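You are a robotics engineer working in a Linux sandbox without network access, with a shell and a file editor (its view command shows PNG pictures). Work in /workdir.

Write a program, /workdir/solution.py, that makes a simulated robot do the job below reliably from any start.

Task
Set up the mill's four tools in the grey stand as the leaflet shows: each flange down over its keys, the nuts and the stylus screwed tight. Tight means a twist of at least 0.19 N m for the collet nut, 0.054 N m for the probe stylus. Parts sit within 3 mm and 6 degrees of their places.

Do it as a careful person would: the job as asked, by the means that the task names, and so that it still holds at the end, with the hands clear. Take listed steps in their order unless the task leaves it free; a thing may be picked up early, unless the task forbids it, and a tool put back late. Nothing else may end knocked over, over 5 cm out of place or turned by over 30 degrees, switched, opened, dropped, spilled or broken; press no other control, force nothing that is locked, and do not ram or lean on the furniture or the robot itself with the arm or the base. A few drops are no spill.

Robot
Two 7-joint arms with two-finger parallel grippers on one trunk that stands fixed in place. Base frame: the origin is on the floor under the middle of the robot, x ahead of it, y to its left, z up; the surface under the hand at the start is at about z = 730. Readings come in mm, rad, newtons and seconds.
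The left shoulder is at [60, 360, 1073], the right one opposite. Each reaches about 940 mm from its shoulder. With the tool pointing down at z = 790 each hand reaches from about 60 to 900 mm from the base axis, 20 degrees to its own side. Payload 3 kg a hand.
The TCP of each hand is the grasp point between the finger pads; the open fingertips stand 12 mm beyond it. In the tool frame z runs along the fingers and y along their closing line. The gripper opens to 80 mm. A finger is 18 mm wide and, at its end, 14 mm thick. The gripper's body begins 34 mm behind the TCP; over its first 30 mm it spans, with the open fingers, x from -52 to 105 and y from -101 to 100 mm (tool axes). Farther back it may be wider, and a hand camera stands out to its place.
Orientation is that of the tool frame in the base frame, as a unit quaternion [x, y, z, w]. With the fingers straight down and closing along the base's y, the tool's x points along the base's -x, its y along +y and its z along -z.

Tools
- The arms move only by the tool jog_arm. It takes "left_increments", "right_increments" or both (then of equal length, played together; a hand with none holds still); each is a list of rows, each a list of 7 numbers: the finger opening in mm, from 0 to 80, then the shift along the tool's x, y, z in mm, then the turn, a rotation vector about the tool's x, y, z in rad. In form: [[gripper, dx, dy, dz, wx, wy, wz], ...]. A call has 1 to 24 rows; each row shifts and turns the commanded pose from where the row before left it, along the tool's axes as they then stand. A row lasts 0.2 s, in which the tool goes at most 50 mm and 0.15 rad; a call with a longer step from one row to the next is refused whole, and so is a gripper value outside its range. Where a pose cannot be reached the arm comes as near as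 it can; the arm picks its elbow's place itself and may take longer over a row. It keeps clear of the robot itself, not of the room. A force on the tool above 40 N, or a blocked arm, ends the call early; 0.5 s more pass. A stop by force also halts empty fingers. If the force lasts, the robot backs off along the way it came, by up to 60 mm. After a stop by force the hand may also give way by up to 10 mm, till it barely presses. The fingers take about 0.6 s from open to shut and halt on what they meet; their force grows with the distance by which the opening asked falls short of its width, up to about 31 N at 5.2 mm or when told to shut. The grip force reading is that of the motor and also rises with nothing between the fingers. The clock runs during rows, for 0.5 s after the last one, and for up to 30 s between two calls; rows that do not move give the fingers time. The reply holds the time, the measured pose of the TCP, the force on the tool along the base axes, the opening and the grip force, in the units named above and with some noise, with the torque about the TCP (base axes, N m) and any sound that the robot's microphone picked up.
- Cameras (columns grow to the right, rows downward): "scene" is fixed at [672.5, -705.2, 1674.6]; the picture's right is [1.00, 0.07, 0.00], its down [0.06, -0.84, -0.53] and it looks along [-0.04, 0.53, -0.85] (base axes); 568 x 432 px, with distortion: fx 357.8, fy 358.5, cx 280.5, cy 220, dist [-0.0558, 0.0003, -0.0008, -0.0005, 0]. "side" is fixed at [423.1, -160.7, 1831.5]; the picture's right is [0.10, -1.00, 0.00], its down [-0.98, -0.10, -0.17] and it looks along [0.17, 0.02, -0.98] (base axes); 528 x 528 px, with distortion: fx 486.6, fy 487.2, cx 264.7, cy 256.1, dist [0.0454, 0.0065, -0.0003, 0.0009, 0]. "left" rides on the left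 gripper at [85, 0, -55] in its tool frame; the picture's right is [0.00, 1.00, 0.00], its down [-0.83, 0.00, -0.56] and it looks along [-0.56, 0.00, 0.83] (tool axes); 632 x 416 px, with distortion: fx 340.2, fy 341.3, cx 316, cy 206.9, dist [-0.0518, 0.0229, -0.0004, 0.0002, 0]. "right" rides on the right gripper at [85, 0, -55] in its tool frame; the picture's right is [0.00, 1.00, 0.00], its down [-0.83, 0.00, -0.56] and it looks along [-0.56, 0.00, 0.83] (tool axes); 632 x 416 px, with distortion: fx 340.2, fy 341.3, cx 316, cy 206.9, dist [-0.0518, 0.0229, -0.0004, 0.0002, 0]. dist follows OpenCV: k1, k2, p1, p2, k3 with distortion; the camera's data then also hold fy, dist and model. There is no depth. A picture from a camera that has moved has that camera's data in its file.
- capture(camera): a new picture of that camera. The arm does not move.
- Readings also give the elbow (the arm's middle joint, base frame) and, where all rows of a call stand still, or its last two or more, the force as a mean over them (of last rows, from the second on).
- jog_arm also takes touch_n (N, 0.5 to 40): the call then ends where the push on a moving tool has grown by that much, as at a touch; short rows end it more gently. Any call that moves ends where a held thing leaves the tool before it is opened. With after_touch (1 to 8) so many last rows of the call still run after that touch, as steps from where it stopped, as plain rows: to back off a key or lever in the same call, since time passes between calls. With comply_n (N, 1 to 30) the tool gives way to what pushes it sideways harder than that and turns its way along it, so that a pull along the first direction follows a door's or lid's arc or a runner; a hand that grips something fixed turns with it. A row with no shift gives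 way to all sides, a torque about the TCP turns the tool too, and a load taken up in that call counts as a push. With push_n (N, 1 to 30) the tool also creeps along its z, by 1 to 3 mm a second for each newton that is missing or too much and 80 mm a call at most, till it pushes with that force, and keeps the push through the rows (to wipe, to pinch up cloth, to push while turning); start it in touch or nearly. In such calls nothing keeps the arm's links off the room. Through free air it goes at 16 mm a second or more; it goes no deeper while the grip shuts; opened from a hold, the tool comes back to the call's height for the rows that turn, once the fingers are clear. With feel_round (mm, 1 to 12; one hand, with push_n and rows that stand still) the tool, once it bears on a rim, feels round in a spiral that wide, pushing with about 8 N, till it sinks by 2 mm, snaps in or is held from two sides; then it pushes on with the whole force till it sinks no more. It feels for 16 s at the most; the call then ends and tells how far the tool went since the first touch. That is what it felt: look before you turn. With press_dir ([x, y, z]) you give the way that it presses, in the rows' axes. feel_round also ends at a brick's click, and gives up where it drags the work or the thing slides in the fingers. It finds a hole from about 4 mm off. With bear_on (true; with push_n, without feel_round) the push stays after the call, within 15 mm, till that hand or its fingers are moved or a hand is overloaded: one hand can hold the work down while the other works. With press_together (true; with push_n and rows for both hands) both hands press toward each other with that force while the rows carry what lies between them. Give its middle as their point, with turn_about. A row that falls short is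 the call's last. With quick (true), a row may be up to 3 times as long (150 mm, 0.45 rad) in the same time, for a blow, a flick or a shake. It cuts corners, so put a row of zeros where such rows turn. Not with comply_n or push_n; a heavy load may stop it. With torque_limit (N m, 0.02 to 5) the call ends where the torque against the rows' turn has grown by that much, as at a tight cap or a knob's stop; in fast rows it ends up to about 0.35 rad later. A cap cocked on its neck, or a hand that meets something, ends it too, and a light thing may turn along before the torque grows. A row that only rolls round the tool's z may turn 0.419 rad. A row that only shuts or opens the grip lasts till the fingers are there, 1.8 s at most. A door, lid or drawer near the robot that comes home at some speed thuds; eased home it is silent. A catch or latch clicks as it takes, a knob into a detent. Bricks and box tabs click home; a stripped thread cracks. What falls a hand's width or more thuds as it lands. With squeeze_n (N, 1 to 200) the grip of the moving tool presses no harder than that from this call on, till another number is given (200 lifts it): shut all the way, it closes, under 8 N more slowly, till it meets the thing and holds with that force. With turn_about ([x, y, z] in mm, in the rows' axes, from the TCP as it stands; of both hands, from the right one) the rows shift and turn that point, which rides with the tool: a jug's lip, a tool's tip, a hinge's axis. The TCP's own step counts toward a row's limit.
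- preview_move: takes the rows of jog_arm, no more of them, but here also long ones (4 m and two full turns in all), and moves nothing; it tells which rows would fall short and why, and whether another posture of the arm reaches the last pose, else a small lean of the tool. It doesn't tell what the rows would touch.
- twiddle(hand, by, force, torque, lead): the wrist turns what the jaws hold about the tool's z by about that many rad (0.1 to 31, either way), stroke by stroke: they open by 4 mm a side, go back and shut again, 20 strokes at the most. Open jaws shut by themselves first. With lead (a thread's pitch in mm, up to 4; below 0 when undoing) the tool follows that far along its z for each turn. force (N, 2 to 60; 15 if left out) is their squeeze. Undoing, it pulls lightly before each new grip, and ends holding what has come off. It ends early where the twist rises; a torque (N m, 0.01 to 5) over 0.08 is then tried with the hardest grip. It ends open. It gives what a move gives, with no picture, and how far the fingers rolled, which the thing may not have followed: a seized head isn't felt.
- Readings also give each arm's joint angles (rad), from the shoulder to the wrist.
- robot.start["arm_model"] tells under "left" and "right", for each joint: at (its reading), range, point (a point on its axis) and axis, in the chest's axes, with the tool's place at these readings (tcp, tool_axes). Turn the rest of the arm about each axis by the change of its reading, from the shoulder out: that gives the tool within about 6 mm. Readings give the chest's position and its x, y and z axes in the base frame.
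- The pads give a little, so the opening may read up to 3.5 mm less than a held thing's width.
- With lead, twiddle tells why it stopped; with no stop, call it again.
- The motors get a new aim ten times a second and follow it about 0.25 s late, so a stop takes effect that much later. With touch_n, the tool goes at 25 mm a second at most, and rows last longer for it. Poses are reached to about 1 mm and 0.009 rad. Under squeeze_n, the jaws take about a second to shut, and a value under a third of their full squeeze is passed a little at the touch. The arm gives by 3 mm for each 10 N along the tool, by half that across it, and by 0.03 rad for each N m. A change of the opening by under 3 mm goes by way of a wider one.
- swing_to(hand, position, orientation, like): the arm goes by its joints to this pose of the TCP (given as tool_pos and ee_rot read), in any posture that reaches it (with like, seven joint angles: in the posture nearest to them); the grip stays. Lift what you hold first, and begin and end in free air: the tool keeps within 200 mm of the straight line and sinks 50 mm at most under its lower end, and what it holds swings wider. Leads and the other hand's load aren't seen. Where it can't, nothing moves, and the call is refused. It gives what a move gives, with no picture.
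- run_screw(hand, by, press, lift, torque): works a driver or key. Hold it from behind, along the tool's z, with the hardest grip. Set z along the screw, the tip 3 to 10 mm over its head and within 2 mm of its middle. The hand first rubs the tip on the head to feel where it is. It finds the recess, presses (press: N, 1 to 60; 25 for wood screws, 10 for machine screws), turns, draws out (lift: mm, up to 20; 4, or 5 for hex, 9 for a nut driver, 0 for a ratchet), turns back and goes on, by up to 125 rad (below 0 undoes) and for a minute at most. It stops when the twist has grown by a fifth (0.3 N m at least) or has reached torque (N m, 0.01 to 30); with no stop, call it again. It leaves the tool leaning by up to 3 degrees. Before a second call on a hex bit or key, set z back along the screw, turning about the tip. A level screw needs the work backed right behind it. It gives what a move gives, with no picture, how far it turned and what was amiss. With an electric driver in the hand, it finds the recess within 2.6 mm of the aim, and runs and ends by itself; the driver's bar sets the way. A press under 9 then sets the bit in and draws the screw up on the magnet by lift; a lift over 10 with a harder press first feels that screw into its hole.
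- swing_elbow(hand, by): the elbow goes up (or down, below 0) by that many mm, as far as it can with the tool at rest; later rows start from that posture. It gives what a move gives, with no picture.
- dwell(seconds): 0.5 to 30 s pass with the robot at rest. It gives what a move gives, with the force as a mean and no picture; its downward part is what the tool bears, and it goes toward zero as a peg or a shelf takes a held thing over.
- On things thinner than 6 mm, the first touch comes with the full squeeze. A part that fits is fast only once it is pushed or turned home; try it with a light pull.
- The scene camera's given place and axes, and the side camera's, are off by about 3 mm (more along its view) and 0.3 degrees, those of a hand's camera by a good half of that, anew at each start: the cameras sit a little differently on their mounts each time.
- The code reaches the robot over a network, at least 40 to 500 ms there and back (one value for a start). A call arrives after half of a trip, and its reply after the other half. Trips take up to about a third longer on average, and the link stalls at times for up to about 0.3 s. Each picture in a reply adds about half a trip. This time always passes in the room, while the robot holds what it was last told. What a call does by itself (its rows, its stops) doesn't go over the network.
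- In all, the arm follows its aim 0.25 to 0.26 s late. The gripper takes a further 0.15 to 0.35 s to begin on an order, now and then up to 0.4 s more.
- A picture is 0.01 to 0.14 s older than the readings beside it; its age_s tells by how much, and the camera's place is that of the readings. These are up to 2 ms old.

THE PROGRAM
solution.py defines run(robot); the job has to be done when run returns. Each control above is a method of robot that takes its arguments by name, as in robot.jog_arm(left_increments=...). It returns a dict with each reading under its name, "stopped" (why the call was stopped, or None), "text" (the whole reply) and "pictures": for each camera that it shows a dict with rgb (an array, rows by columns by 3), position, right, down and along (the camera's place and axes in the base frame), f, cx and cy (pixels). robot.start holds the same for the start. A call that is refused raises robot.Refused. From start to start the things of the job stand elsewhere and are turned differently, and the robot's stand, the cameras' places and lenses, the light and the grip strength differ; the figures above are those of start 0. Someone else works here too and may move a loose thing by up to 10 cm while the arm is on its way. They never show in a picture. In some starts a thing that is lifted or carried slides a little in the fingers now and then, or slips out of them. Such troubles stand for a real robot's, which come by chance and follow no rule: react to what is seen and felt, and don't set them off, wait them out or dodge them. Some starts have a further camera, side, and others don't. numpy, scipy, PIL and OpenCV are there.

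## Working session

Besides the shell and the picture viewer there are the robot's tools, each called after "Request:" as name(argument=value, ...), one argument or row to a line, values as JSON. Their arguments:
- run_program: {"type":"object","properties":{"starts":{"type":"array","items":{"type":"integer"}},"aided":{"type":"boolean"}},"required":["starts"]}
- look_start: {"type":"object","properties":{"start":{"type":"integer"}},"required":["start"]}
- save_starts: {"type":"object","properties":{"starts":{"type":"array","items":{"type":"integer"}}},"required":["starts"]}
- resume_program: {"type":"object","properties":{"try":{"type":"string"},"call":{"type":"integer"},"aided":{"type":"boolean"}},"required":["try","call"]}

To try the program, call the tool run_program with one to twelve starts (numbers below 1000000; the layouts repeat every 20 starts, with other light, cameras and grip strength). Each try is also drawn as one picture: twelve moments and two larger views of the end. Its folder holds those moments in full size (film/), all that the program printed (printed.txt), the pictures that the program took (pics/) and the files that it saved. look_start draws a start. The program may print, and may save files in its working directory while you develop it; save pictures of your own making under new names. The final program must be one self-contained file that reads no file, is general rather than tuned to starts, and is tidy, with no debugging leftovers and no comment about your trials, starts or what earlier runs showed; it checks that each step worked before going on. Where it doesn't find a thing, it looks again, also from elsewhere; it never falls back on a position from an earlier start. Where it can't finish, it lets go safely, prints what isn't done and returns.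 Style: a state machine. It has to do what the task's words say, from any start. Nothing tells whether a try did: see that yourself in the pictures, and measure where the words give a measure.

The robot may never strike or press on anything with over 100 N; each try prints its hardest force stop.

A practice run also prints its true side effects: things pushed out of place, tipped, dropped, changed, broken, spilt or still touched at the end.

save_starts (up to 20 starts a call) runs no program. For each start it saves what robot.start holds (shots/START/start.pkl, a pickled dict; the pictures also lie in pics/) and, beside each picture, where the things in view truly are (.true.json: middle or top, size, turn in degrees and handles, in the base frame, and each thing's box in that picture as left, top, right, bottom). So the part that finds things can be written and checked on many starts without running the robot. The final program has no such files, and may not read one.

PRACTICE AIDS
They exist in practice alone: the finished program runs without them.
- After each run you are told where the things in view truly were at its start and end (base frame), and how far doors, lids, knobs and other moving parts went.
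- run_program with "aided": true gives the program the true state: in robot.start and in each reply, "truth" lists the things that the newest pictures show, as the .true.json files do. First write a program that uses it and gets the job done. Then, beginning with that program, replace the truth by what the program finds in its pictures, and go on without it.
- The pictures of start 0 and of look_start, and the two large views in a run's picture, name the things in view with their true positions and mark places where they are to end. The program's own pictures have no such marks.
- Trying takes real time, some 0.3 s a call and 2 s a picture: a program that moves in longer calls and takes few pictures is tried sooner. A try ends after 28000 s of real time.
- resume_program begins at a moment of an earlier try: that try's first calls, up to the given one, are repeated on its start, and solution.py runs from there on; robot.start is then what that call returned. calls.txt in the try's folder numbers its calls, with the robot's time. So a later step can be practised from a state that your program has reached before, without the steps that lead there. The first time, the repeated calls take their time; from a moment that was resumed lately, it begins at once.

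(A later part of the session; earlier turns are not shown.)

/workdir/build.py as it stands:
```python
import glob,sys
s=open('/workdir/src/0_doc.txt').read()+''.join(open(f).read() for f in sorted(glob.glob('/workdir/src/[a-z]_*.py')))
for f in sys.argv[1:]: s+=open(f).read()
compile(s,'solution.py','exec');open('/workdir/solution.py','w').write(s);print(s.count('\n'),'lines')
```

```bash
cd /workdir && sed -n 281,540p src/h_job.py; cat debug.py
```

```text
        """A grip from which the part can go to its place, and the landing for it."""
        others, plans, unreachable = self.world.relief(without=self.part).widened(2), {}, set()
        for grip in self.grips(style):
            hold = grip.hold
            alike = (round(hold.pitch), *np.rint(hold.foot), hold.slot, grip.opening)
            if alike not in plans:
                plans[alike] = self.landings(others, kind, hold, grip.opening)
            if plans[alike] and attitude(grip.pose) not in unreachable:
                if plan := self.reachable(plans[alike], hold, *visit(grip.pose)):
                    return grip, plan, grip.pose
                unreachable.add(attitude(grip.pose))
        return None

    def interim_grip(self, style):
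        """A grip from which the part can be laid handier, and the pose that does so."""
        others, useless = self.world.relief(without=self.part).widened(8), set()
        for grip in self.grips(style):
            if (attitude(grip.pose), round(grip.hold.pitch)) not in useless:
                spot = laying(others, self.world, self.part, grip)
                if spot and self.arm.can_reach(*visit(grip.pose), spot):
                    return grip, None, spot
                useless.add((attitude(grip.pose), round(grip.hold.pitch)))
        return None

    def plan_grip(self):
        kind = self.part.kind
        plan = (self.direct_grip(end_grips, kind) or self.direct_grip(side_grips, kind)
                or kind.twist and self.direct_grip(side_grips, kind._replace(twist=0.0))
                or self.interim_grip(flange_grips) or self.interim_grip(side_grips) or self.interim_grip(rough_grips))
        if not plan:
            raise Trouble("there is no room to grip it")
        return plan

    def grasp(self):
        self.grip, self.landing, self.resting_pose = self.plan_grip()
        self.tried.append((self.part.foot, self.grip.pose))
        self.arm.grip = self.grip.opening
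        self.lower(self.grip.pose, 3)
        self.take(self.grip.width)
        self.hold = Hold.of(self.arm.frame, self.part.foot, self.part.axis, self.grip.hold.slot)
        return self.lift

    def lift(self):
        arm = self.arm
        if self.emerge() and self.landing:
            self.resting_pose = arm.pose.raised(-3)
        hangs = self.landing and self.part.kind in HOLDERS and self.hold.slot is None
        if hangs:
            self.hold = self.grip.hold
        if arm.feel([self.surroundings(3).above(arm.pose.raised(8), arm.opening, 8, self.load)], 22):
            arm.holding = False
            raise Trouble("it is stuck")
        return self.straighten if hangs else self.carry if self.landing else self.set_down

    def straighten(self):
        """Finds out how a holder has come to hang in the fingers."""
        self.travel(self.surroundings(12).above(self.arm.pose._replace(roll=0.0), self.arm.opening, 15, self.load))
        self.check_hold(steps(-75, 75, 1.5))
        plans = self.landings(self.surroundings(2), self.part.kind, self.hold, self.grip.opening)
        self.landing = self.reachable(plans, self.hold)
        return self.carry if self.landing else self.set_down

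    def carry(self):
        """Takes the part over its pocket; if it is upright, by way of the strip in front of the stand."""
        world, hold, opening, here = self.world, self.hold, self.arm.opening, self.arm.pose
        centre, relief, length = world.centre(self.part.pocket), self.surroundings(12), max(self.part.solid.length, 100)
        if np.linalg.norm((here.place - centre)[:2]) > 60 and tilt(self.part.axis) < 10:
            turning = world.lane(centre, length)
            yaw = min((self.landing.yaw, bearing(world.stand.frame.axes[1])),
                      key=lambda yaw: max(0.0, -relief.room(hold.pose(turning + 15 * UP, yaw), opening)))
            first = Pose(world.lane(here.place, length), yaw if abs(yaw - here.yaw) < 50 else here.yaw, 0.0)
            way = [hold.pose(world.lane(pose.place, length), pose.yaw)
                   for pose in [first] + between(first, Pose(turning, yaw, 0.0), 70, 90)]
            self.travel(*way[:-1], relief.above(way[-1], opening, 15, self.load))
        self.travel(relief.above(hold.pose(centre, self.landing.yaw), opening, 18, self.load))
        return self.insert

    def check_hold(self, swings=(0.0,)):
        """Measures how far the part has slid along its axis, and by which of these angles it has swung."""
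        solid, view = self.part.solid, self.arm.look(self.camera)
        holds, slides = [self.hold.swung(swing) for swing in swings], solid.length / 2 + steps(-16, 4, 0.5)[:, None]
        centres = np.concatenate([to_base(view.hand, hold.foot + slides * hold.axis) for hold in holds])
        axes = np.repeat([hold.axis @ view.hand.axes for hold in holds], len(slides), 0)
        expected = likeness(solid, to_base(view.hand, self.hold.foot + solid.length / 2 * self.hold.axis)[None],
                            self.hold.axis @ view.hand.axes, [view], -1, 0.7)[0]
        for sighting in sightings(solid, centres, axes, -1, [view], LOOSE if len(swings) > 1 else HELD, 4)[:1]:
            hold = Hold.of(view.hand, sighting.foot, sighting.axis, self.hold.slot)
            if sighting.score > max(FAINT, 1.2 * expected) and np.linalg.norm(hold.foot - self.hold.foot) > 2:
                self.hold = hold

    def height(self):
        """How high the held part's foot is over the stand."""
        return to_base(self.arm.frame, self.hold.foot)[2] - self.world.stand.frame.place[2]

    def insert(self):
        """Lowers the part into its place, feeling round for the opening if it lands on the rim."""
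        arm, kind, yaw = self.arm, self.part.kind, self.landing.yaw
        centre = self.world.centre(self.part.pocket)
        entry = self.hold.pose(centre + (kind.mouth + 4) * UP, yaw)
        if not arm.approach(entry.raised(arm.pose.place[2] - entry.place[2] - 8), 5):
            arm.approach(entry, 5)
        scale = 4 if kind in HOLDERS else 1
        for shift in scale * PROBES:
            foot = centre + shift + (kind.touch + self.landing.short - 5) * UP
            goal = Pose(foot - self.hold.foot @ arm.frame.axes, yaw, self.hold.pitch)
            arm.move([goal.raised(arm.pose.place[2] - goal.place[2])])
            arm.feel([goal], 4 + 2 * (kind in HOLDERS), stride=3.5)
            if self.height() > kind.touch + self.landing.short + 4 and not shift.any():
                self.check_hold()
            if self.entered(centre + shift):
                break
            arm.move(between(arm.pose, arm.pose.raised(2 + 2 * scale), 10))
        else:
            raise Trouble("it does not go in")
        self.part.seen_as(self.in_place())
        if self.landing.turns:
            return self.screw
        self.let_go(self.grip.opening)
        return self.locate

    def entered(self, centre):
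        """Works the part home from where it has touched. False if it stands on the rim instead."""
        arm, kind = self.arm, self.part.kind
        if self.landing.turns:
            if self.height() < kind.mouth + 2.5:
                self.turn_pressing(self.landing.last_yaw, 8, 2.5)
                if self.height() < kind.mouth - 2 or arm.feel([arm.pose.raised(3)], 4, stride=1.5):
                    return True
                arm.move(between(arm.pose, self.hold.pose(centre + (kind.mouth + 2) * UP, self.landing.yaw), 10))
            return False
        for swing in (-4, 4, 0) if kind in HOLDERS and self.hold.slot is not None else ():
            if kind.seat + 2.5 < self.height() < kind.seat + 12:
                self.turn_pressing(self.landing.yaw + swing, 0.9, 5)
        return self.height() < kind.caught

    def turn_pressing(self, yaw, pace, force):
        """Turns the held part round its axis while pressing it down."""
        arm = self.arm
        foot = to_base(arm.aim, self.hold.foot)
        arm.play([self.hold.pose(foot, turn) for turn in steps(arm.pose.yaw, yaw, pace)[1:]], about=self.hold.foot,
                 push_n=force, press_dir=[float(value) for value in -self.hold.axis])

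    def set_down(self):
        """Puts the part where it was taken from, or on a free spot."""
        arm, part, pose, self.resting_pose = self.arm, self.part, self.resting_pose, None
        self.travel(self.surroundings(3).above(pose, arm.opening, 15, self.load))
        arm.feel([pose.raised(-1)], 4)
        if pose is not self.grip.pose:
            part.seen_as(Sighting(0.0, to_base(pose, self.hold.foot), self.hold.axis @ pose.axes, -1))
        self.let_go(self.grip.opening)
        return self.locate

    # ---- screwing

    def plan_strokes(self, opening):
        part, kind = self.part, self.part.kind
        foot = self.world.centre(part.pocket) + kind.seat * UP
        relief = self.world.relief(without=part).widened(2)
        for hold in screwing_holds(kind):
            for allowed in (1, 3.5, 6):
                plan = sweep(relief, hold, foot, opening, allowed)
                if plan and self.arm.can_reach(hold.pose(foot, plan.yaw), hold.pose(foot, plan.last_yaw)):
                    return hold, foot + plan.short * UP, plan
        raise Trouble("there is no room to turn it")

    def screw(self):
        """Turns the part stroke by stroke until it is tight."""
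        arm, part, kind = self.arm, self.part, self.part.kind
        opening, self.hold = kind.width + 11, None
        arm.open(opening)
        hold, foot, plan = self.plan_strokes(opening)
        start, about, pace = hold.pose(foot, plan.yaw), hold.foot if hold.pitch else None, 8 if hold.pitch else 17
        self.lower(start, 2)
        for _ in range(math.ceil(7 * 360 / (plan.yaw - plan.last_yaw))):
            arm.settle(start)
            self.take(kind.width)
            stroke = [hold.pose(foot, yaw) for yaw in steps(plan.yaw, plan.last_yaw, pace)[1:]]
            if arm.play(stroke, about, torque_limit=max(0.1, kind.twist)):
                part.tight = self.tighten(hold, foot, plan.last_yaw)
            if part.tight:
                part.foot = foot - plan.short * UP
                self.let_go(opening)
                return self.locate
            arm.open(opening)
            arm.move([hold.pose(foot, yaw) for yaw in steps(arm.pose.yaw, plan.yaw, pace)])
        raise Trouble("it does not get tight")

    def tighten(self, hold, foot, last_yaw):
        """Turns on in small steps. True once the part has twice borne a third more twist than is asked."""
        arm, wanted, borne = self.arm, 1.35 * self.part.kind.twist, 0
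        for yaw in np.arange(arm.pose.yaw - 3, max(last_yaw, arm.pose.yaw - 65), -3):
            arm.move([hold.pose(foot, yaw)])
            borne += arm.reading("ft_torque")[2] > 0.7 * wanted and arm.twist() > wanted
            if borne == 2 or arm.reading("ft_torque")[2] > 2 * wanted + 0.05:
                return True
        return False

    # ---- mishaps, and the end

    def recover(self):
        """Puts down what is held, frees the hand, and looks for the part where it is likeliest to be."""
        arm, part = self.arm, self.part
        self.attempts += 1
        if self.attempts > ATTEMPTS:
            return self.give_up
        near_place = self.hold and np.linalg.norm((arm.frame.place - self.in_place().foot)[:2]) < 40
        if arm.holding and self.hold and not (near_place and self.height() < part.kind.caught):
            if arm.cramped:
                self.unwind()
            if self.resting_pose:
                return self.set_down
            arm.feel([arm.pose.raised(-350)], 4)
        next_state = self.search if part.foot is None or len(self.tried_at(part.foot, 4)) > 1 else self.locate
        if near_place:
            part.seen_as(self.in_place())
            next_state = self.locate
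        elif self.hold and np.linalg.norm((arm.frame.place - self.grip.pose.place)[:2]) > 30:
            next_state = self.search
        self.let_go(max(arm.grip, arm.opening + 10))
        self.unwind()
        return next_state

    def start_over(self):
        """Frees the hand and gets to know the bench afresh."""
        self.attempts += 1
        if self.attempts > FRESH_STARTS:
            return self.finish
        self.camera, self.world, self.references = Camera(), World(), []
        self.unwind()
        self.arm.open(80)
        return self.survey

    def give_up(self):
        """Leaves this step, and those that build on it, undone."""
        pocket = self.part.pocket
        self.undone += [(self.part.kind, pocket)] + [step for step in self.steps if step[1] == pocket]
        self.steps = [step for step in self.steps if step[1] != pocket]
        if self.arm.holding and self.hold:
            self.arm.feel([self.arm.pose.raised(-250)], 4)
        self.let_go(self.arm.opening + 10)
        return self.choose

    def finish(self):
        """Tells what is left undone, and takes the hand clear."""
        arm = self.arm
        for kind, pocket in self.undone + self.steps:
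            print(f"Not done: the {kind.name} of pocket {pocket + 1}")
        arm.open(max(arm.grip, arm.opening + 8))
        arm.play(between(arm.pose, arm.pose.raised(max(10.0, self.world.bench + 300 - arm.pose.place[2])), 30))
        return None


def run(robot):
    Job(robot).run()


# ======== debug
import json as _json, pickle as _pickle, time as _time, traceback as _tb
np.set_printoptions(suppress=True, linewidth=220, precision=1)
_LOG=[];_CALLS=[];_PICS=[]
_NAMES={'chuck':'chuck','probe':'touch probe','red collet':'large','green collet':'medium','blue collet':'small','end mill':'end mill','chamfer mill':'chamfer','drill':'drill','nut':'nut','stylus':'stylus'}
def _log(*a):
    _LOG.append(' '.join(str(x) for x in a))
class _Proxy:
    def __init__(s,r): s._r=r;s.start=r.start;s.Refused=r.Refused;s.clock=0;s.truth=[];s.n=0;s.last=r.start
    def __getattr__(s,name):
        f=getattr(s._r,name)
        def call(**k):
            try: r=f(**k)
            except s._r.Refused as e:
                _log('   REFUSED',name,e);_CALLS.append((name,k,str(e)));raise
            s.n+=1
            c=dict(r);c['pictures']={n:{a:b for a,b in p.items() if a!='rgb'} for n,p in (r.get('pictures') or {}).items()}
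            _CALLS.append((name,k,c));s.clock=r.get('clock',s.clock)
            if 'right_tool_pos' in r: s.last=r
            if name=='capture':
                s.truth=r.get('truth') or []
                _PICS.append(dict(name=str(len(_PICS)),tool=list(map(float,s.last['right_tool_pos'])),rot=list(map(float,s.last['right_ee_rot'])),opening=s.last['right_opening'],truth=s.truth))
                _log('   %6.1f #%d picture %d'%(s.clock,s.n,len(_PICS)-1))
            elif name=='preview_move':
                if 'fall short' in r['text']: _log('   preview',r['text'][:200].replace('\n',' | '))
            elif 'left_increments' not in k:
                ex=[l[:110] for l in r['text'].split('\n') if not l.startswith(('clock','left_','right_','chest','left joints','right joints','stops so far','truth'))]
                A=Rotation.from_quat(r['right_ee_rot']).as_matrix().T
                _log('   %6.1f #%d'%(s.clock,s.n),len(k.get('right_increments',[])),{a:b for a,b in k.items() if a not in('right_increments','turn_about','press_dir')} or '',np.array(r['right_tool_pos']),'yaw %.0f p %.0f'%(bearing(A[1])-90,math.degrees(math.atan2(-A[0,2],-A[2,2])))+(' r %.0f'%math.degrees(math.asin(A[1,2])) if abs(A[1,2])>0.03 else ''),'F',r['right_force'],'Tz',r['right_ft_torque'][2],'op',r['right_opening'],'j7',r['right_joint angles'][6],ex or '')
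            return r
        return call
def _wrap(name,after=None):
    f=getattr(Job,name)
    @functools.wraps(f)
    def g(s,*a,**k):
        if not after: _log('%6.1f #%d STATE'%(s.robot.clock,s.robot.n),name,s.part and (s.part.kind.name,s.part.pocket),'att',s.attempts)
        if name in('choose','locate','grasp','search','screw') and not s.arm.holding: _snap(s,name)
        t=_time.process_time()
        try: r=f(s,*a,**k)
        except Exception as e:
            if not after: _log('  TROUBLE',repr(e))
            raise
        if after: after(s,r,*a)
        if _time.process_time()-t>5: _log('  cpu',name,round(_time.process_time()-t,1))
        return r
    setattr(Job,name,g)
_SNAPS=[];_REFS=[]
def _plain(v):
    return (type(v).__name__,[_plain(x) for x in v]) if isinstance(v,tuple) and hasattr(v,'_fields') else ('',v)
def _unplain(v): return globals()[v[0]](*[_unplain(x) for x in v[1]]) if v[0] else v[1]
def _snap(s,name):
    W=s.world
    if not _REFS: _REFS.extend((tuple(p),{k:_plain(x) for k,x in vars(v).items() if k not in('camera','cache','heeded')}) for p,v in s.references)
    _SNAPS.append(_pickle.dumps(dict(state=name,clock=s.robot.clock,camera=vars(s.camera),holes=W.holes,bench=W.bench,fx=[tuple(f.frame) for f in(W.stand,W.rack,W.tray)],
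        parts=[{k:v for k,v in vars(p).items() if k not in('kind','solid')} for p in W.parts],steps=[LEAFLET.index(x) for x in s.steps],
        part=s.part and W.parts.index(s.part),leads=[tuple(l) for l in s.leads],arm=(_plain(s.arm.aim),s.arm.yaw,s.arm.grip))))
def _restore(s,path,clock,state=None):
    refs,snaps=_pickle.load(open(path+'/snaps.pkl','rb'));snaps=[_pickle.loads(x) for x in snaps]
    d=[x for x in snaps if abs(x['clock']-clock)<0.06 and state in(None,x['state'])][0];W=s.world
    vars(s.camera).update(d['camera']);W.bench=d['bench'];W.holes=d.get('holes',[])
    for f,x in zip((W.stand,W.rack,W.tray),d['fx']): f.frame=Frame(*x)
    for p,x in zip(W.parts,d['parts']): vars(p).update(x)
    s.steps=[LEAFLET[i] for i in d['steps']];s.part=None if d['part'] is None else W.parts[d['part']];s.leads=[Sighting(*l) for l in d['leads']]
    s.arm.aim,s.arm.yaw,s.arm.grip=_unplain(d['arm'][0]),*d['arm'][1:]
    for p,x in refs:
        v=View.__new__(View);vars(v).update({k:_unplain(y) for k,y in x.items()});v.camera=s.camera;v.cache={};v.heeded=np.ones(v.clear.shape,np.float32);s.references.append((Pose(*p),v))
    return getattr(s,d['state'])
def _true(s,c):
    T=[x for x in s.robot.truth if _NAMES[s.part.kind.name] in x['name']]
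    if not T: return ''
    x=min(T,key=lambda x:np.linalg.norm(np.array(x['centre'])-c));return 'TRUE %s yaw %s tilt %s z %s'%(x['centre'],x['yaw'],x['tilt'],x['foot_top_z'])
def _seen(s,r,*a):
    p=s.part;c=p.at(p.solid.length/2);_log('  SEEN',r,'centre',c,'foot z %.1f tilt %.1f bearing %.0f'%(p.foot[2],tilt(p.axis),bearing(p.axis)),'slot',p.slot,_true(s,c))
def _held(s,r):
    f=to_base(s.arm.frame,s.hold.foot);c=f+s.hold.axis@s.arm.frame.axes*s.part.solid.length/2;_log('  HELD',s.hold.foot,'pitch %.1f'%s.hold.pitch,'foot',f,'centre',c,_true(s,c))
for _n in 'park start_over survey calibrate take_stock choose locate search judge grasp lift carry insert set_down screw straighten follow_lead recover give_up finish'.split():
    if hasattr(Job,_n): _wrap(_n)
_wrap('locate',lambda s,r:_seen(s,'%s %.2f'%(r.__name__,_LAST[0].score if _LAST[0] else 0)));_wrap('check_hold',lambda s,r,*a:_held(s,r))
_LAST=[None];_cl0=World.close_look
def _cl(s,p,v): _LAST[0]=_cl0(s,p,v);return _LAST[0]
World.close_look=_cl
_wrap('plan_grip',lambda s,r:_log('  GRIP',r[0].pose,'op',r[0].opening,'merit %.1f'%r[0].merit,'hold',r[0].hold,r[1],'' if r[1] else r[2]))
_wrap('plan_strokes',lambda s,r,*a:_log('  STROKES',r))
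_wrap('entered',lambda s,r,c:_log('  entered',r,c,'height %.1f'%s.height()))
_wrap('calibrate',lambda s,r:_log('  CAL bench %.1f'%s.world.bench,[f.frame.place for f in s.world.fixtures],s.camera.mount*[1,1,1,1e3,1e3,1e3],s.camera.offset))
_wrap('take_stock',lambda s,r:_log('  STOCK',[(p.kind.name,p.foot) for p in s.world.parts]))
_wrap('search',lambda s,r:_log('  LEADS',s.part.foot,[(round(l.score,2),l.foot+l.axis*s.part.solid.length/2,round(tilt(l.axis))) for l in s.leads]))
def run(robot):
    P=_Proxy(robot);J=Job(P)
    try: _MAIN(J)
    except Exception: _log(_tb.format_exc());print(_tb.format_exc())
    finally:
        print('clock',P.clock,'calls',P.n,'pictures',len(_PICS))
        open('log.txt','w').write('\n'.join(_LOG)+'\n');_json.dump(_PICS,open('log.json','w'))
        _pickle.dump((_REFS,_SNAPS),open('snaps.pkl','wb'))
        _pickle.dump(({k:v for k,v in robot.start.items() if k!='pictures'},_CALLS),open('calls.pkl','wb'))
def _MAIN(J): J.run()
```

```bash
cd /workdir && python build.py debug.py && timeout 550 python mock.py 2>&1 | tail -15; cat t_p.py; cat t_slip.py; cat story.py
```

```text
2113 lines
  187  93 grasp red collet Pose(place=array([ 547., -512.,  781.]), yaw=np.float64(20.0), pitch=np.float64(0.0), roll=np.float64(0.0)) 42 Landing(yaw=np.float64(-0.4613485798664101), last_yaw=np.float64(-0.4613485798664101), short=np.float64(0.0)) 0.3s  
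  225 114 grasp green collet Pose(place=array([ 547., -570.,  781.]), yaw=np.float64(20.0), pitch=np.float64(0.0), roll=np.float64(0.0)) 42 Landing(yaw=np.float64(2.697482231354968), last_yaw=np.float64(2.697482231354968), short=np.float64(0.0)) 0.3s  
  260 135 grasp blue collet Pose(place=array([ 547., -454.,  781.]), yaw=np.float64(20.0), pitch=np.float64(0.0), roll=np.float64(0.0)) 42 Landing(yaw=np.float64(-4.4413786299282805), last_yaw=np.float64(-4.4413786299282805), short=np.float64(0.0)) 0.3s  
  295 155 grasp end mill Pose(place=array([ 667., -446.,  798.]), yaw=np.float64(30.0), pitch=np.float64(0.0), roll=np.float64(0.0)) 33 Landing(yaw=np.float64(-0.4613485798664101), last_yaw=np.float64(-0.4613485798664101), short=np.float64(0.0)) 0.4s  
  334 176 grasp chamfer mill Pose(place=array([ 667., -490.,  794.]), yaw=np.float64(30.0), pitch=np.float64(0.0), roll=np.float64(0.0)) 29 Landing(yaw=np.float64(2.697482231354968), last_yaw=np.float64(2.697482231354968), short=np.float64(0.0)) 0.4s  
  372 197 grasp drill Pose(place=array([ 667., -534.,  804.]), yaw=np.float64(20.0), pitch=np.float64(0.0), roll=np.float64(0.0)) 25 Landing(yaw=np.float64(-4.4413786299282805), last_yaw=np.float64(-4.4413786299282805), short=np.float64(0.0)) 0.4s  
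  410 218 grasp nut Pose(place=array([ 602., -449.,  779.]), yaw=np.float64(40.0), pitch=np.float64(0.0), roll=np.float64(0.0)) 59 Landing(yaw=np.float64(41.67198475346693), last_yaw=np.float64(-78.32801524653307), short=np.float64(0.0)) 0.4s  
  518 267 screw nut Pose(place=array([ 602., -449.,  779.]), yaw=np.float64(40.0), pitch=np.float64(0.0), roll=np.float64(0.0)) 59 Landing(yaw=np.float64(41.67198475346693), last_yaw=np.float64(-78.32801524653307), short=np.float64(0.0)) 0.5s 0.0 (array([669.99, -66.8 , 876.8 ]), Landing(yaw=np.float64(213.67198475346692), last_yaw=np.float64(-78.32801524653307), short=np.float64(4.8)))
  535 276 grasp nut Pose(place=array([ 607., -512.,  779.]), yaw=np.float64(40.0), pitch=np.float64(0.0), roll=np.float64(0.0)) 59 Landing(yaw=np.float64(139.09748223135497), last_yaw=np.float64(19.097482231354974), short=np.float64(0.0)) 0.4s  
  666 354 screw nut Pose(place=array([ 607., -512.,  779.]), yaw=np.float64(40.0), pitch=np.float64(0.0), roll=np.float64(0.0)) 59 Landing(yaw=np.float64(139.09748223135497), last_yaw=np.float64(19.097482231354974), short=np.float64(0.0)) 0.4s 0.0 (array([ 670. , -148.8,  872.8]), Landing(yaw=np.float64(159.09748223135497), last_yaw=np.float64(23.097482231354974), short=np.float64(0.8)))
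  686 363 grasp nut Pose(place=array([ 610.93, -573.34,  774.06]), yaw=np.float64(112.0), pitch=np.float64(-35.0), roll=np.float64(0.0)) 59 Landing(yaw=np.float64(7.958621370071725), last_yaw=np.float64(-92.04137862992827), short=np.float64(0.0)) 3.2s  
  895 481 screw nut Pose(place=array([ 610.93, -573.34,  774.06]), yaw=np.float64(112.0), pitch=np.float64(-35.0), roll=np.float64(0.0)) 59 Landing(yaw=np.float64(7.958621370071725), last_yaw=np.float64(-92.04137862992827), short=np.float64(0.0)) 0.5s -35.0 (array([ 670.  , -230.8 ,  872.61]), Landing(yaw=np.float64(7.958621370071725), last_yaw=np.float64(-68.04137862992827), short=np.float64(0.6140938200331221)))
  915 490 grasp stylus Pose(place=array([ 667., -578.,  769.]), yaw=np.float64(20.0), pitch=np.float64(0.0), roll=np.float64(0.0)) 31 Landing(yaw=np.float64(20.424473325016635), last_yaw=np.float64(-99.57552667498337), short=np.float64(0.0)) 0.3s  
 1017 537 screw stylus Pose(place=array([ 667., -578.,  769.]), yaw=np.float64(20.0), pitch=np.float64(0.0), roll=np.float64(0.0)) 31 Landing(yaw=np.float64(20.424473325016635), last_yaw=np.float64(-99.57552667498337), short=np.float64(0.0)) 0.4s 0.0 (array([ 670.01, -312.8 ,  894.  ]), Landing(yaw=np.float64(192.42447332501663), last_yaw=np.float64(-99.57552667498337), short=np.float64(0.0)))
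1023.1000000000678 541 25.377578735351562
from mock import *
import re
def tidy(s): return re.sub(r'(\.\d)\d{3,}',r'\1',str(s).replace('np.float64','').replace('np.int64','').replace('array',''))
def case(idx,c,tl,b,verbose=False):
    M,J=make(verbose);W=J.world
    for k,(p,(kind,pk)) in enumerate(zip(W.parts,LEAFLET)):
        if k<idx: p.pocket=pk;p.seen_as(Sighting(1,W.stand.pocket(pk)+kind.seat*UP,UP,kind.hidden-1));p.placed=True
    p=J.part=W.parts[idx];p.pocket=LEAFLET[idx][1];J.steps=[]
    ax=heading(b)*math.sin(math.radians(tl))+UP*math.cos(math.radians(tl))
    c=np.r_[c,0.];c=(W.surface(c) if not W.stand.covers(c) else np.r_[c[:2],730])+rest_height(p.solid,ax[None])[0]*UP
    p.seen_as(Sighting(1,c-ax*p.solid.length/2,ax,-1));out=[];t=time.time()
    for n in range(4):
        try: g,l,s=J.plan_grip()
        except Trouble as e: out.append('NONE');break
        out.append('%s y%.0f p%.0f r%.0f op%.0f'%('G' if g.width else 'rough',g.pose.yaw,g.pose.pitch,g.pose.roll,g.opening)+(' -> land y%.0f p%.0f %s s%.0f'%(l.yaw,g.hold.pitch,'turn' if l.turns else '',l.short) if l else ' -> lay %s y%.0f p%.0f'%(s.place.round(),s.yaw,s.pitch)))
        if l: break
        ax=g.hold.axis@s.axes;c=to_base(s,g.hold.foot)+ax*p.solid.length/2;ax=unit(ax*[1,1,0]);c[2]=730+rest_height(p.solid,ax[None])[0];p.seen_as(Sighting(1,c-ax*p.solid.length/2,ax,-1))
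    return '%.0fs '%(time.time()-t)+' | '.join(out)
if __name__=='__main__':
    C=[(0,(549,-83),75,90),(1,(549,-200),75,-90),(3,(549,-83),75,180),(2,(560,-230),75,0),(2,(565,-230),0,0),(3,(580,-230),75,60),(4,(617,-66),0,0),(4,(588,-75),82,30),(5,(467,-406),82,100),(7,(603,-68),90,0),(7,(603,-68),90,180),(7,(542,-282),90,90),(8,(519,-221),90,-90),(9,(555,-269),90,80),(9,(510,-269),90,90),(9,(530,-269),90,10),(10,(449,-459),180,0),(12,(529,-245),180,0),(11,(549,-147),0,0),(12,(815,-225),180,0),(13,(540,-323),90,90),(13,(511,-339),90,-175),(12,(520,-200),90,0)]
    for c in C[int(sys.argv[1])::2]: print(LEAFLET[c[0]][0].name,c[1:],case(*c),flush=True)
import glob,re,sys,pickle,numpy as np
n=lambda s:[float(x) for x in re.findall(r'-?\d+\.?\d*(?:e-?\d+)?',s)]
for d in [d for a in sys.argv[1:] for d in sorted(glob.glob('/workdir/runs/'+a+'*'))]:
    try: L=open(d+'/log.txt').read().split('\n')
    except OSError: continue
    for i,l in enumerate(L):
        if 'TROUBLE' in l and 'slipped' in l:
            st=[x for x in L[:i] if 'STATE' in x][-1];m=re.search(r"STATE (\w+) \('(.*)', (\d)",st)
            mv=[x for x in L[:i] if 'left the tool' in x or 'passed its' in x];mv=mv[-1] if mv and mv[-1] in L[i-4:i] else L[i-1]
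            pos=n(re.search(r'\[(.*?)\]',mv).group(1));row=re.search(r'row (\d+)',mv);rows=mv.split()[2]
            end=None
            for x in L[i:]:
                if 'STATE choose' in x: break
                if 'SEEN judge' in x: end=np.round(n(re.search(r'centre \[(.*?)\]',x).group(1))).astype(int),re.search(r'tilt (\S+) bearing (\S+)',x).groups();break
            print(d[14:].replace('_start','/'),m.group(1),m.group(2),m.group(3),'at',np.round(pos).astype(int),'row',row and row.group(1),'/',rows,'->',*(end or ['LOST']))
"""story.py run... : one line per step that had trouble"""
import sys,re,glob
full='-f' in sys.argv
for d in [d for a in sys.argv[1:] if a[0]!='-' for d in sorted(glob.glob('runs/'+a+'*'),key=lambda x:int(x.split('start')[1]))]:
    try: L=open(d+'/log.txt').read().replace('np.float64','').replace('np.int64','').replace('array','').split('\n')
    except OSError: print(d,'no log');continue
    steps=[];cur=None
    n=lambda s:[round(float(x)) for x in re.findall(r'-?\d+\.?\d*(?:e-?\d+)?',s)]
    for l in L:
        m=re.search(r"^ *([\d.]+) #(\d+) STATE (\w+) (.*) att",l)
        if m:
            t,st,who=m.group(1),m.group(3),m.group(4)
            if st=='choose': cur=dict(who=None,ev=[],bad=False,t=t);steps.append(cur)
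            elif cur:
                if st!='finish': cur['who']=who
                if st=='give_up': cur['ev'].append('**GIVE UP**');cur['bad']=True
                if st=='screw': cur['ev'].append('screw')
            continue
        if not cur: 
            if 'TROUBLE' in l: print(d,l)
            continue
        if 'Traceback' in l: cur['ev'].append('**CRASH**');cur['bad']=True
        if 'INJECT' in l: cur['ev'].append('INJ%s'%n(l.split('[')[1]));cur['bad']=True
        elif 'TROUBLE' in l and 'injected' not in l: cur['ev'].append('!!%s@%s'%(l.split('(',1)[1][1:-2][:60],t));cur['bad']=True
        elif 'LEADS' in l: cur['ev'].append('search');cur['bad']=True
        elif 'SEEN' in l:
            m=re.search(r'SEEN (\w+) ([\d.]+) centre (\[.*?\]) foot z \S+ tilt (\S+) bearing (\S+) slot \S+ ?(?:TRUE (\[.*?\]) yaw (\S+) tilt (\S+))?',l)
            if m.group(1)!='judge': cur['ev'].append('miss'+('(true %s t%s)'%(n(m.group(6)),m.group(8)) if m.group(6) and full else ''));continue
            c=n(m.group(3));e=''
            if m.group(6):
                T=n(m.group(6));err=max(abs(a-b) for a,b in zip(c,T));te=abs(float(m.group(8))-float(m.group(4)))
                if err>4 or te>5: e='(TRUE %s t%s)'%(T,m.group(8))
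            else: e='(no truth)'
            cur['ev'].append('%s%s%s'%(str(c).replace(' ',''),' t%.0f b%s'%(float(m.group(4)),m.group(5)) if float(m.group(4))>3 else '',e))
        elif 'GRIP' in l:
            m=re.search(r'yaw=\(?([-\d.e]+)\)?, pitch=\(?([-\d.e]+)\)?, roll=\(?([-\d.e]+)',l);g=[round(float(x)) for x in m.groups()]
            cur['ev'].append('%s(%d,%d%s)'%('G' if 'Landing' in l else 'lay',g[0],g[1],',r%d'%g[2] if g[2] else ''))
        elif 'HELD' in l: cur['ev'].append('held p%s'%re.search(r'pitch (\S+)',l).group(1))
        elif 'entered False' in l:
            if cur['ev'][-1].startswith('rim'): cur['ev'][-1]='rim%d'%(int(cur['ev'][-1][3:])+1)
            else: cur['ev'].append('rim1')
    print('==',d,'clock',t)
    for s in steps:
        if s['bad'] or len(s['ev'])>6: print(' ',s['t'],s['who'],' '.join(s['ev'][2:] if not full else s['ev']).replace(', ',',')[:2500 if full else 620])
```

```bash
cd /workdir && cp -r src src_026 && python t_slip.py 022 024 025
```

```text
022/41 carry chuck 2 at [ 546 -210  885] row 18 / 18 -> [ 563 -114  756] ('75.9', '-78')
022/41 carry nut 1 at [ 574 -149  902] row 9 / 14 -> [ 537 -149  742] ('0.0', '0')
022/42 carry chamfer mill 1 at [ 519 -150  806] row 17 / 17 -> [ 540 -165  736] ('90.8', '76')
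022/42 carry stylus 3 at [ 583 -314  863] row 8 / 12 -> [ 533 -315  754] ('0.0', '0')
022/46 carry chamfer mill 1 at [ 603 -147  911] row 8 / 12 -> [ 506 -169  736] ('90.0', '-152')
022/47 carry end mill 0 at [523 -68 809] row 20 / 20 -> [519 -79 738] ('90.0', '84')
022/47 lift drill 2 at [ 668 -230  972] row 7 / 7 -> [ 670 -230  900] ('0.0', '0')
022/48 set_down probe 3 at [642 174 978] row None / 11 -> [572 -95 761] ('90.0', '80')
022/49 carry red collet 0 at [509 -66 779] row 1 / 11 -> [507 -65 747] ('0.0', '0')
022/49 carry green collet 1 at [ 626 -150  921] row 10 / 11 -> [ 596 -161  742] ('82.0', '-12')
024/50 carry chuck 1 at [ 548 -151  886] row 16 / 16 -> [ 548 -172  756] ('75.9', '-90')
024/50 straighten chuck 1 at [ 546 -234  886] row None / 3 -> [ 571 -191  756] ('75.9', '-82')
024/51 carry drill 2 at [ 524 -231  815] row 17 / 17 -> [ 525 -285  734] ('90.0', '92')
024/55 lift chuck 2 at [558 173 928] row 13 / 14 -> [558 174 809] ('1.5', '-64')
024/55 lift end mill 0 at [ 667 -446  825] row 6 / 6 -> [ 667 -445  771] ('0.0', '0')
024/55 carry nut 1 at [ 565 -148  883] row 8 / 14 -> [ 521 -164  742] ('0.0', '0')
024/55 carry nut 2 at [ 595 -231  954] row 8 / 11 -> [ 554 -178  742] ('0.0', '0')
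024/58 carry red collet 0 at [507 -67 778] row 19 / 19 -> [ 508 -154  742] ('82.1', '89')
024/58 carry nut 0 at [ 505 -102  771] row 17 / 17 -> [ 511 -245  742] ('0.0', '0')
024/58 carry stylus 3 at [ 616 -314  909] row 10 / 11 -> [ 561 -314  754] ('0.0', '0')
025/63 carry green collet 1 at [ 508 -340  782] row 14 / 19 -> LOST
025/63 carry end mill 0 at [ 522 -236  809] row 15 / 19 -> [ 524 -345  738] ('90.0', '90')
025/63 carry drill 2 at [ 655 -231  980] row 12 / 12 -> [ 627 -273  734] ('89.4', '-74')
025/64 carry chuck 2 at [ 662 -229  980] row 9 / 9 -> LOST
025/66 carry end mill 0 at [523 -67 807] row 19 / 19 -> [ 528 -106  738] ('90.6', '67')
025/66 carry stylus 3 at [ 540 -415  791] row 11 / 14 -> [ 565 -512  761] ('90.4', '72')
025/68 carry red collet 0 at [508 -70 781] row 19 / 19 -> [ 511 -165  747] ('0.0', '0')
025/72 carry stylus 3 at [ 512 -316  767] row None / 14 -> [ 529 -330  737] ('90.4', '68')
025/72 carry stylus 3 at [ 620 -296  913] row 13 / 16 -> [ 612 -265  737] ('90.4', '15')
```

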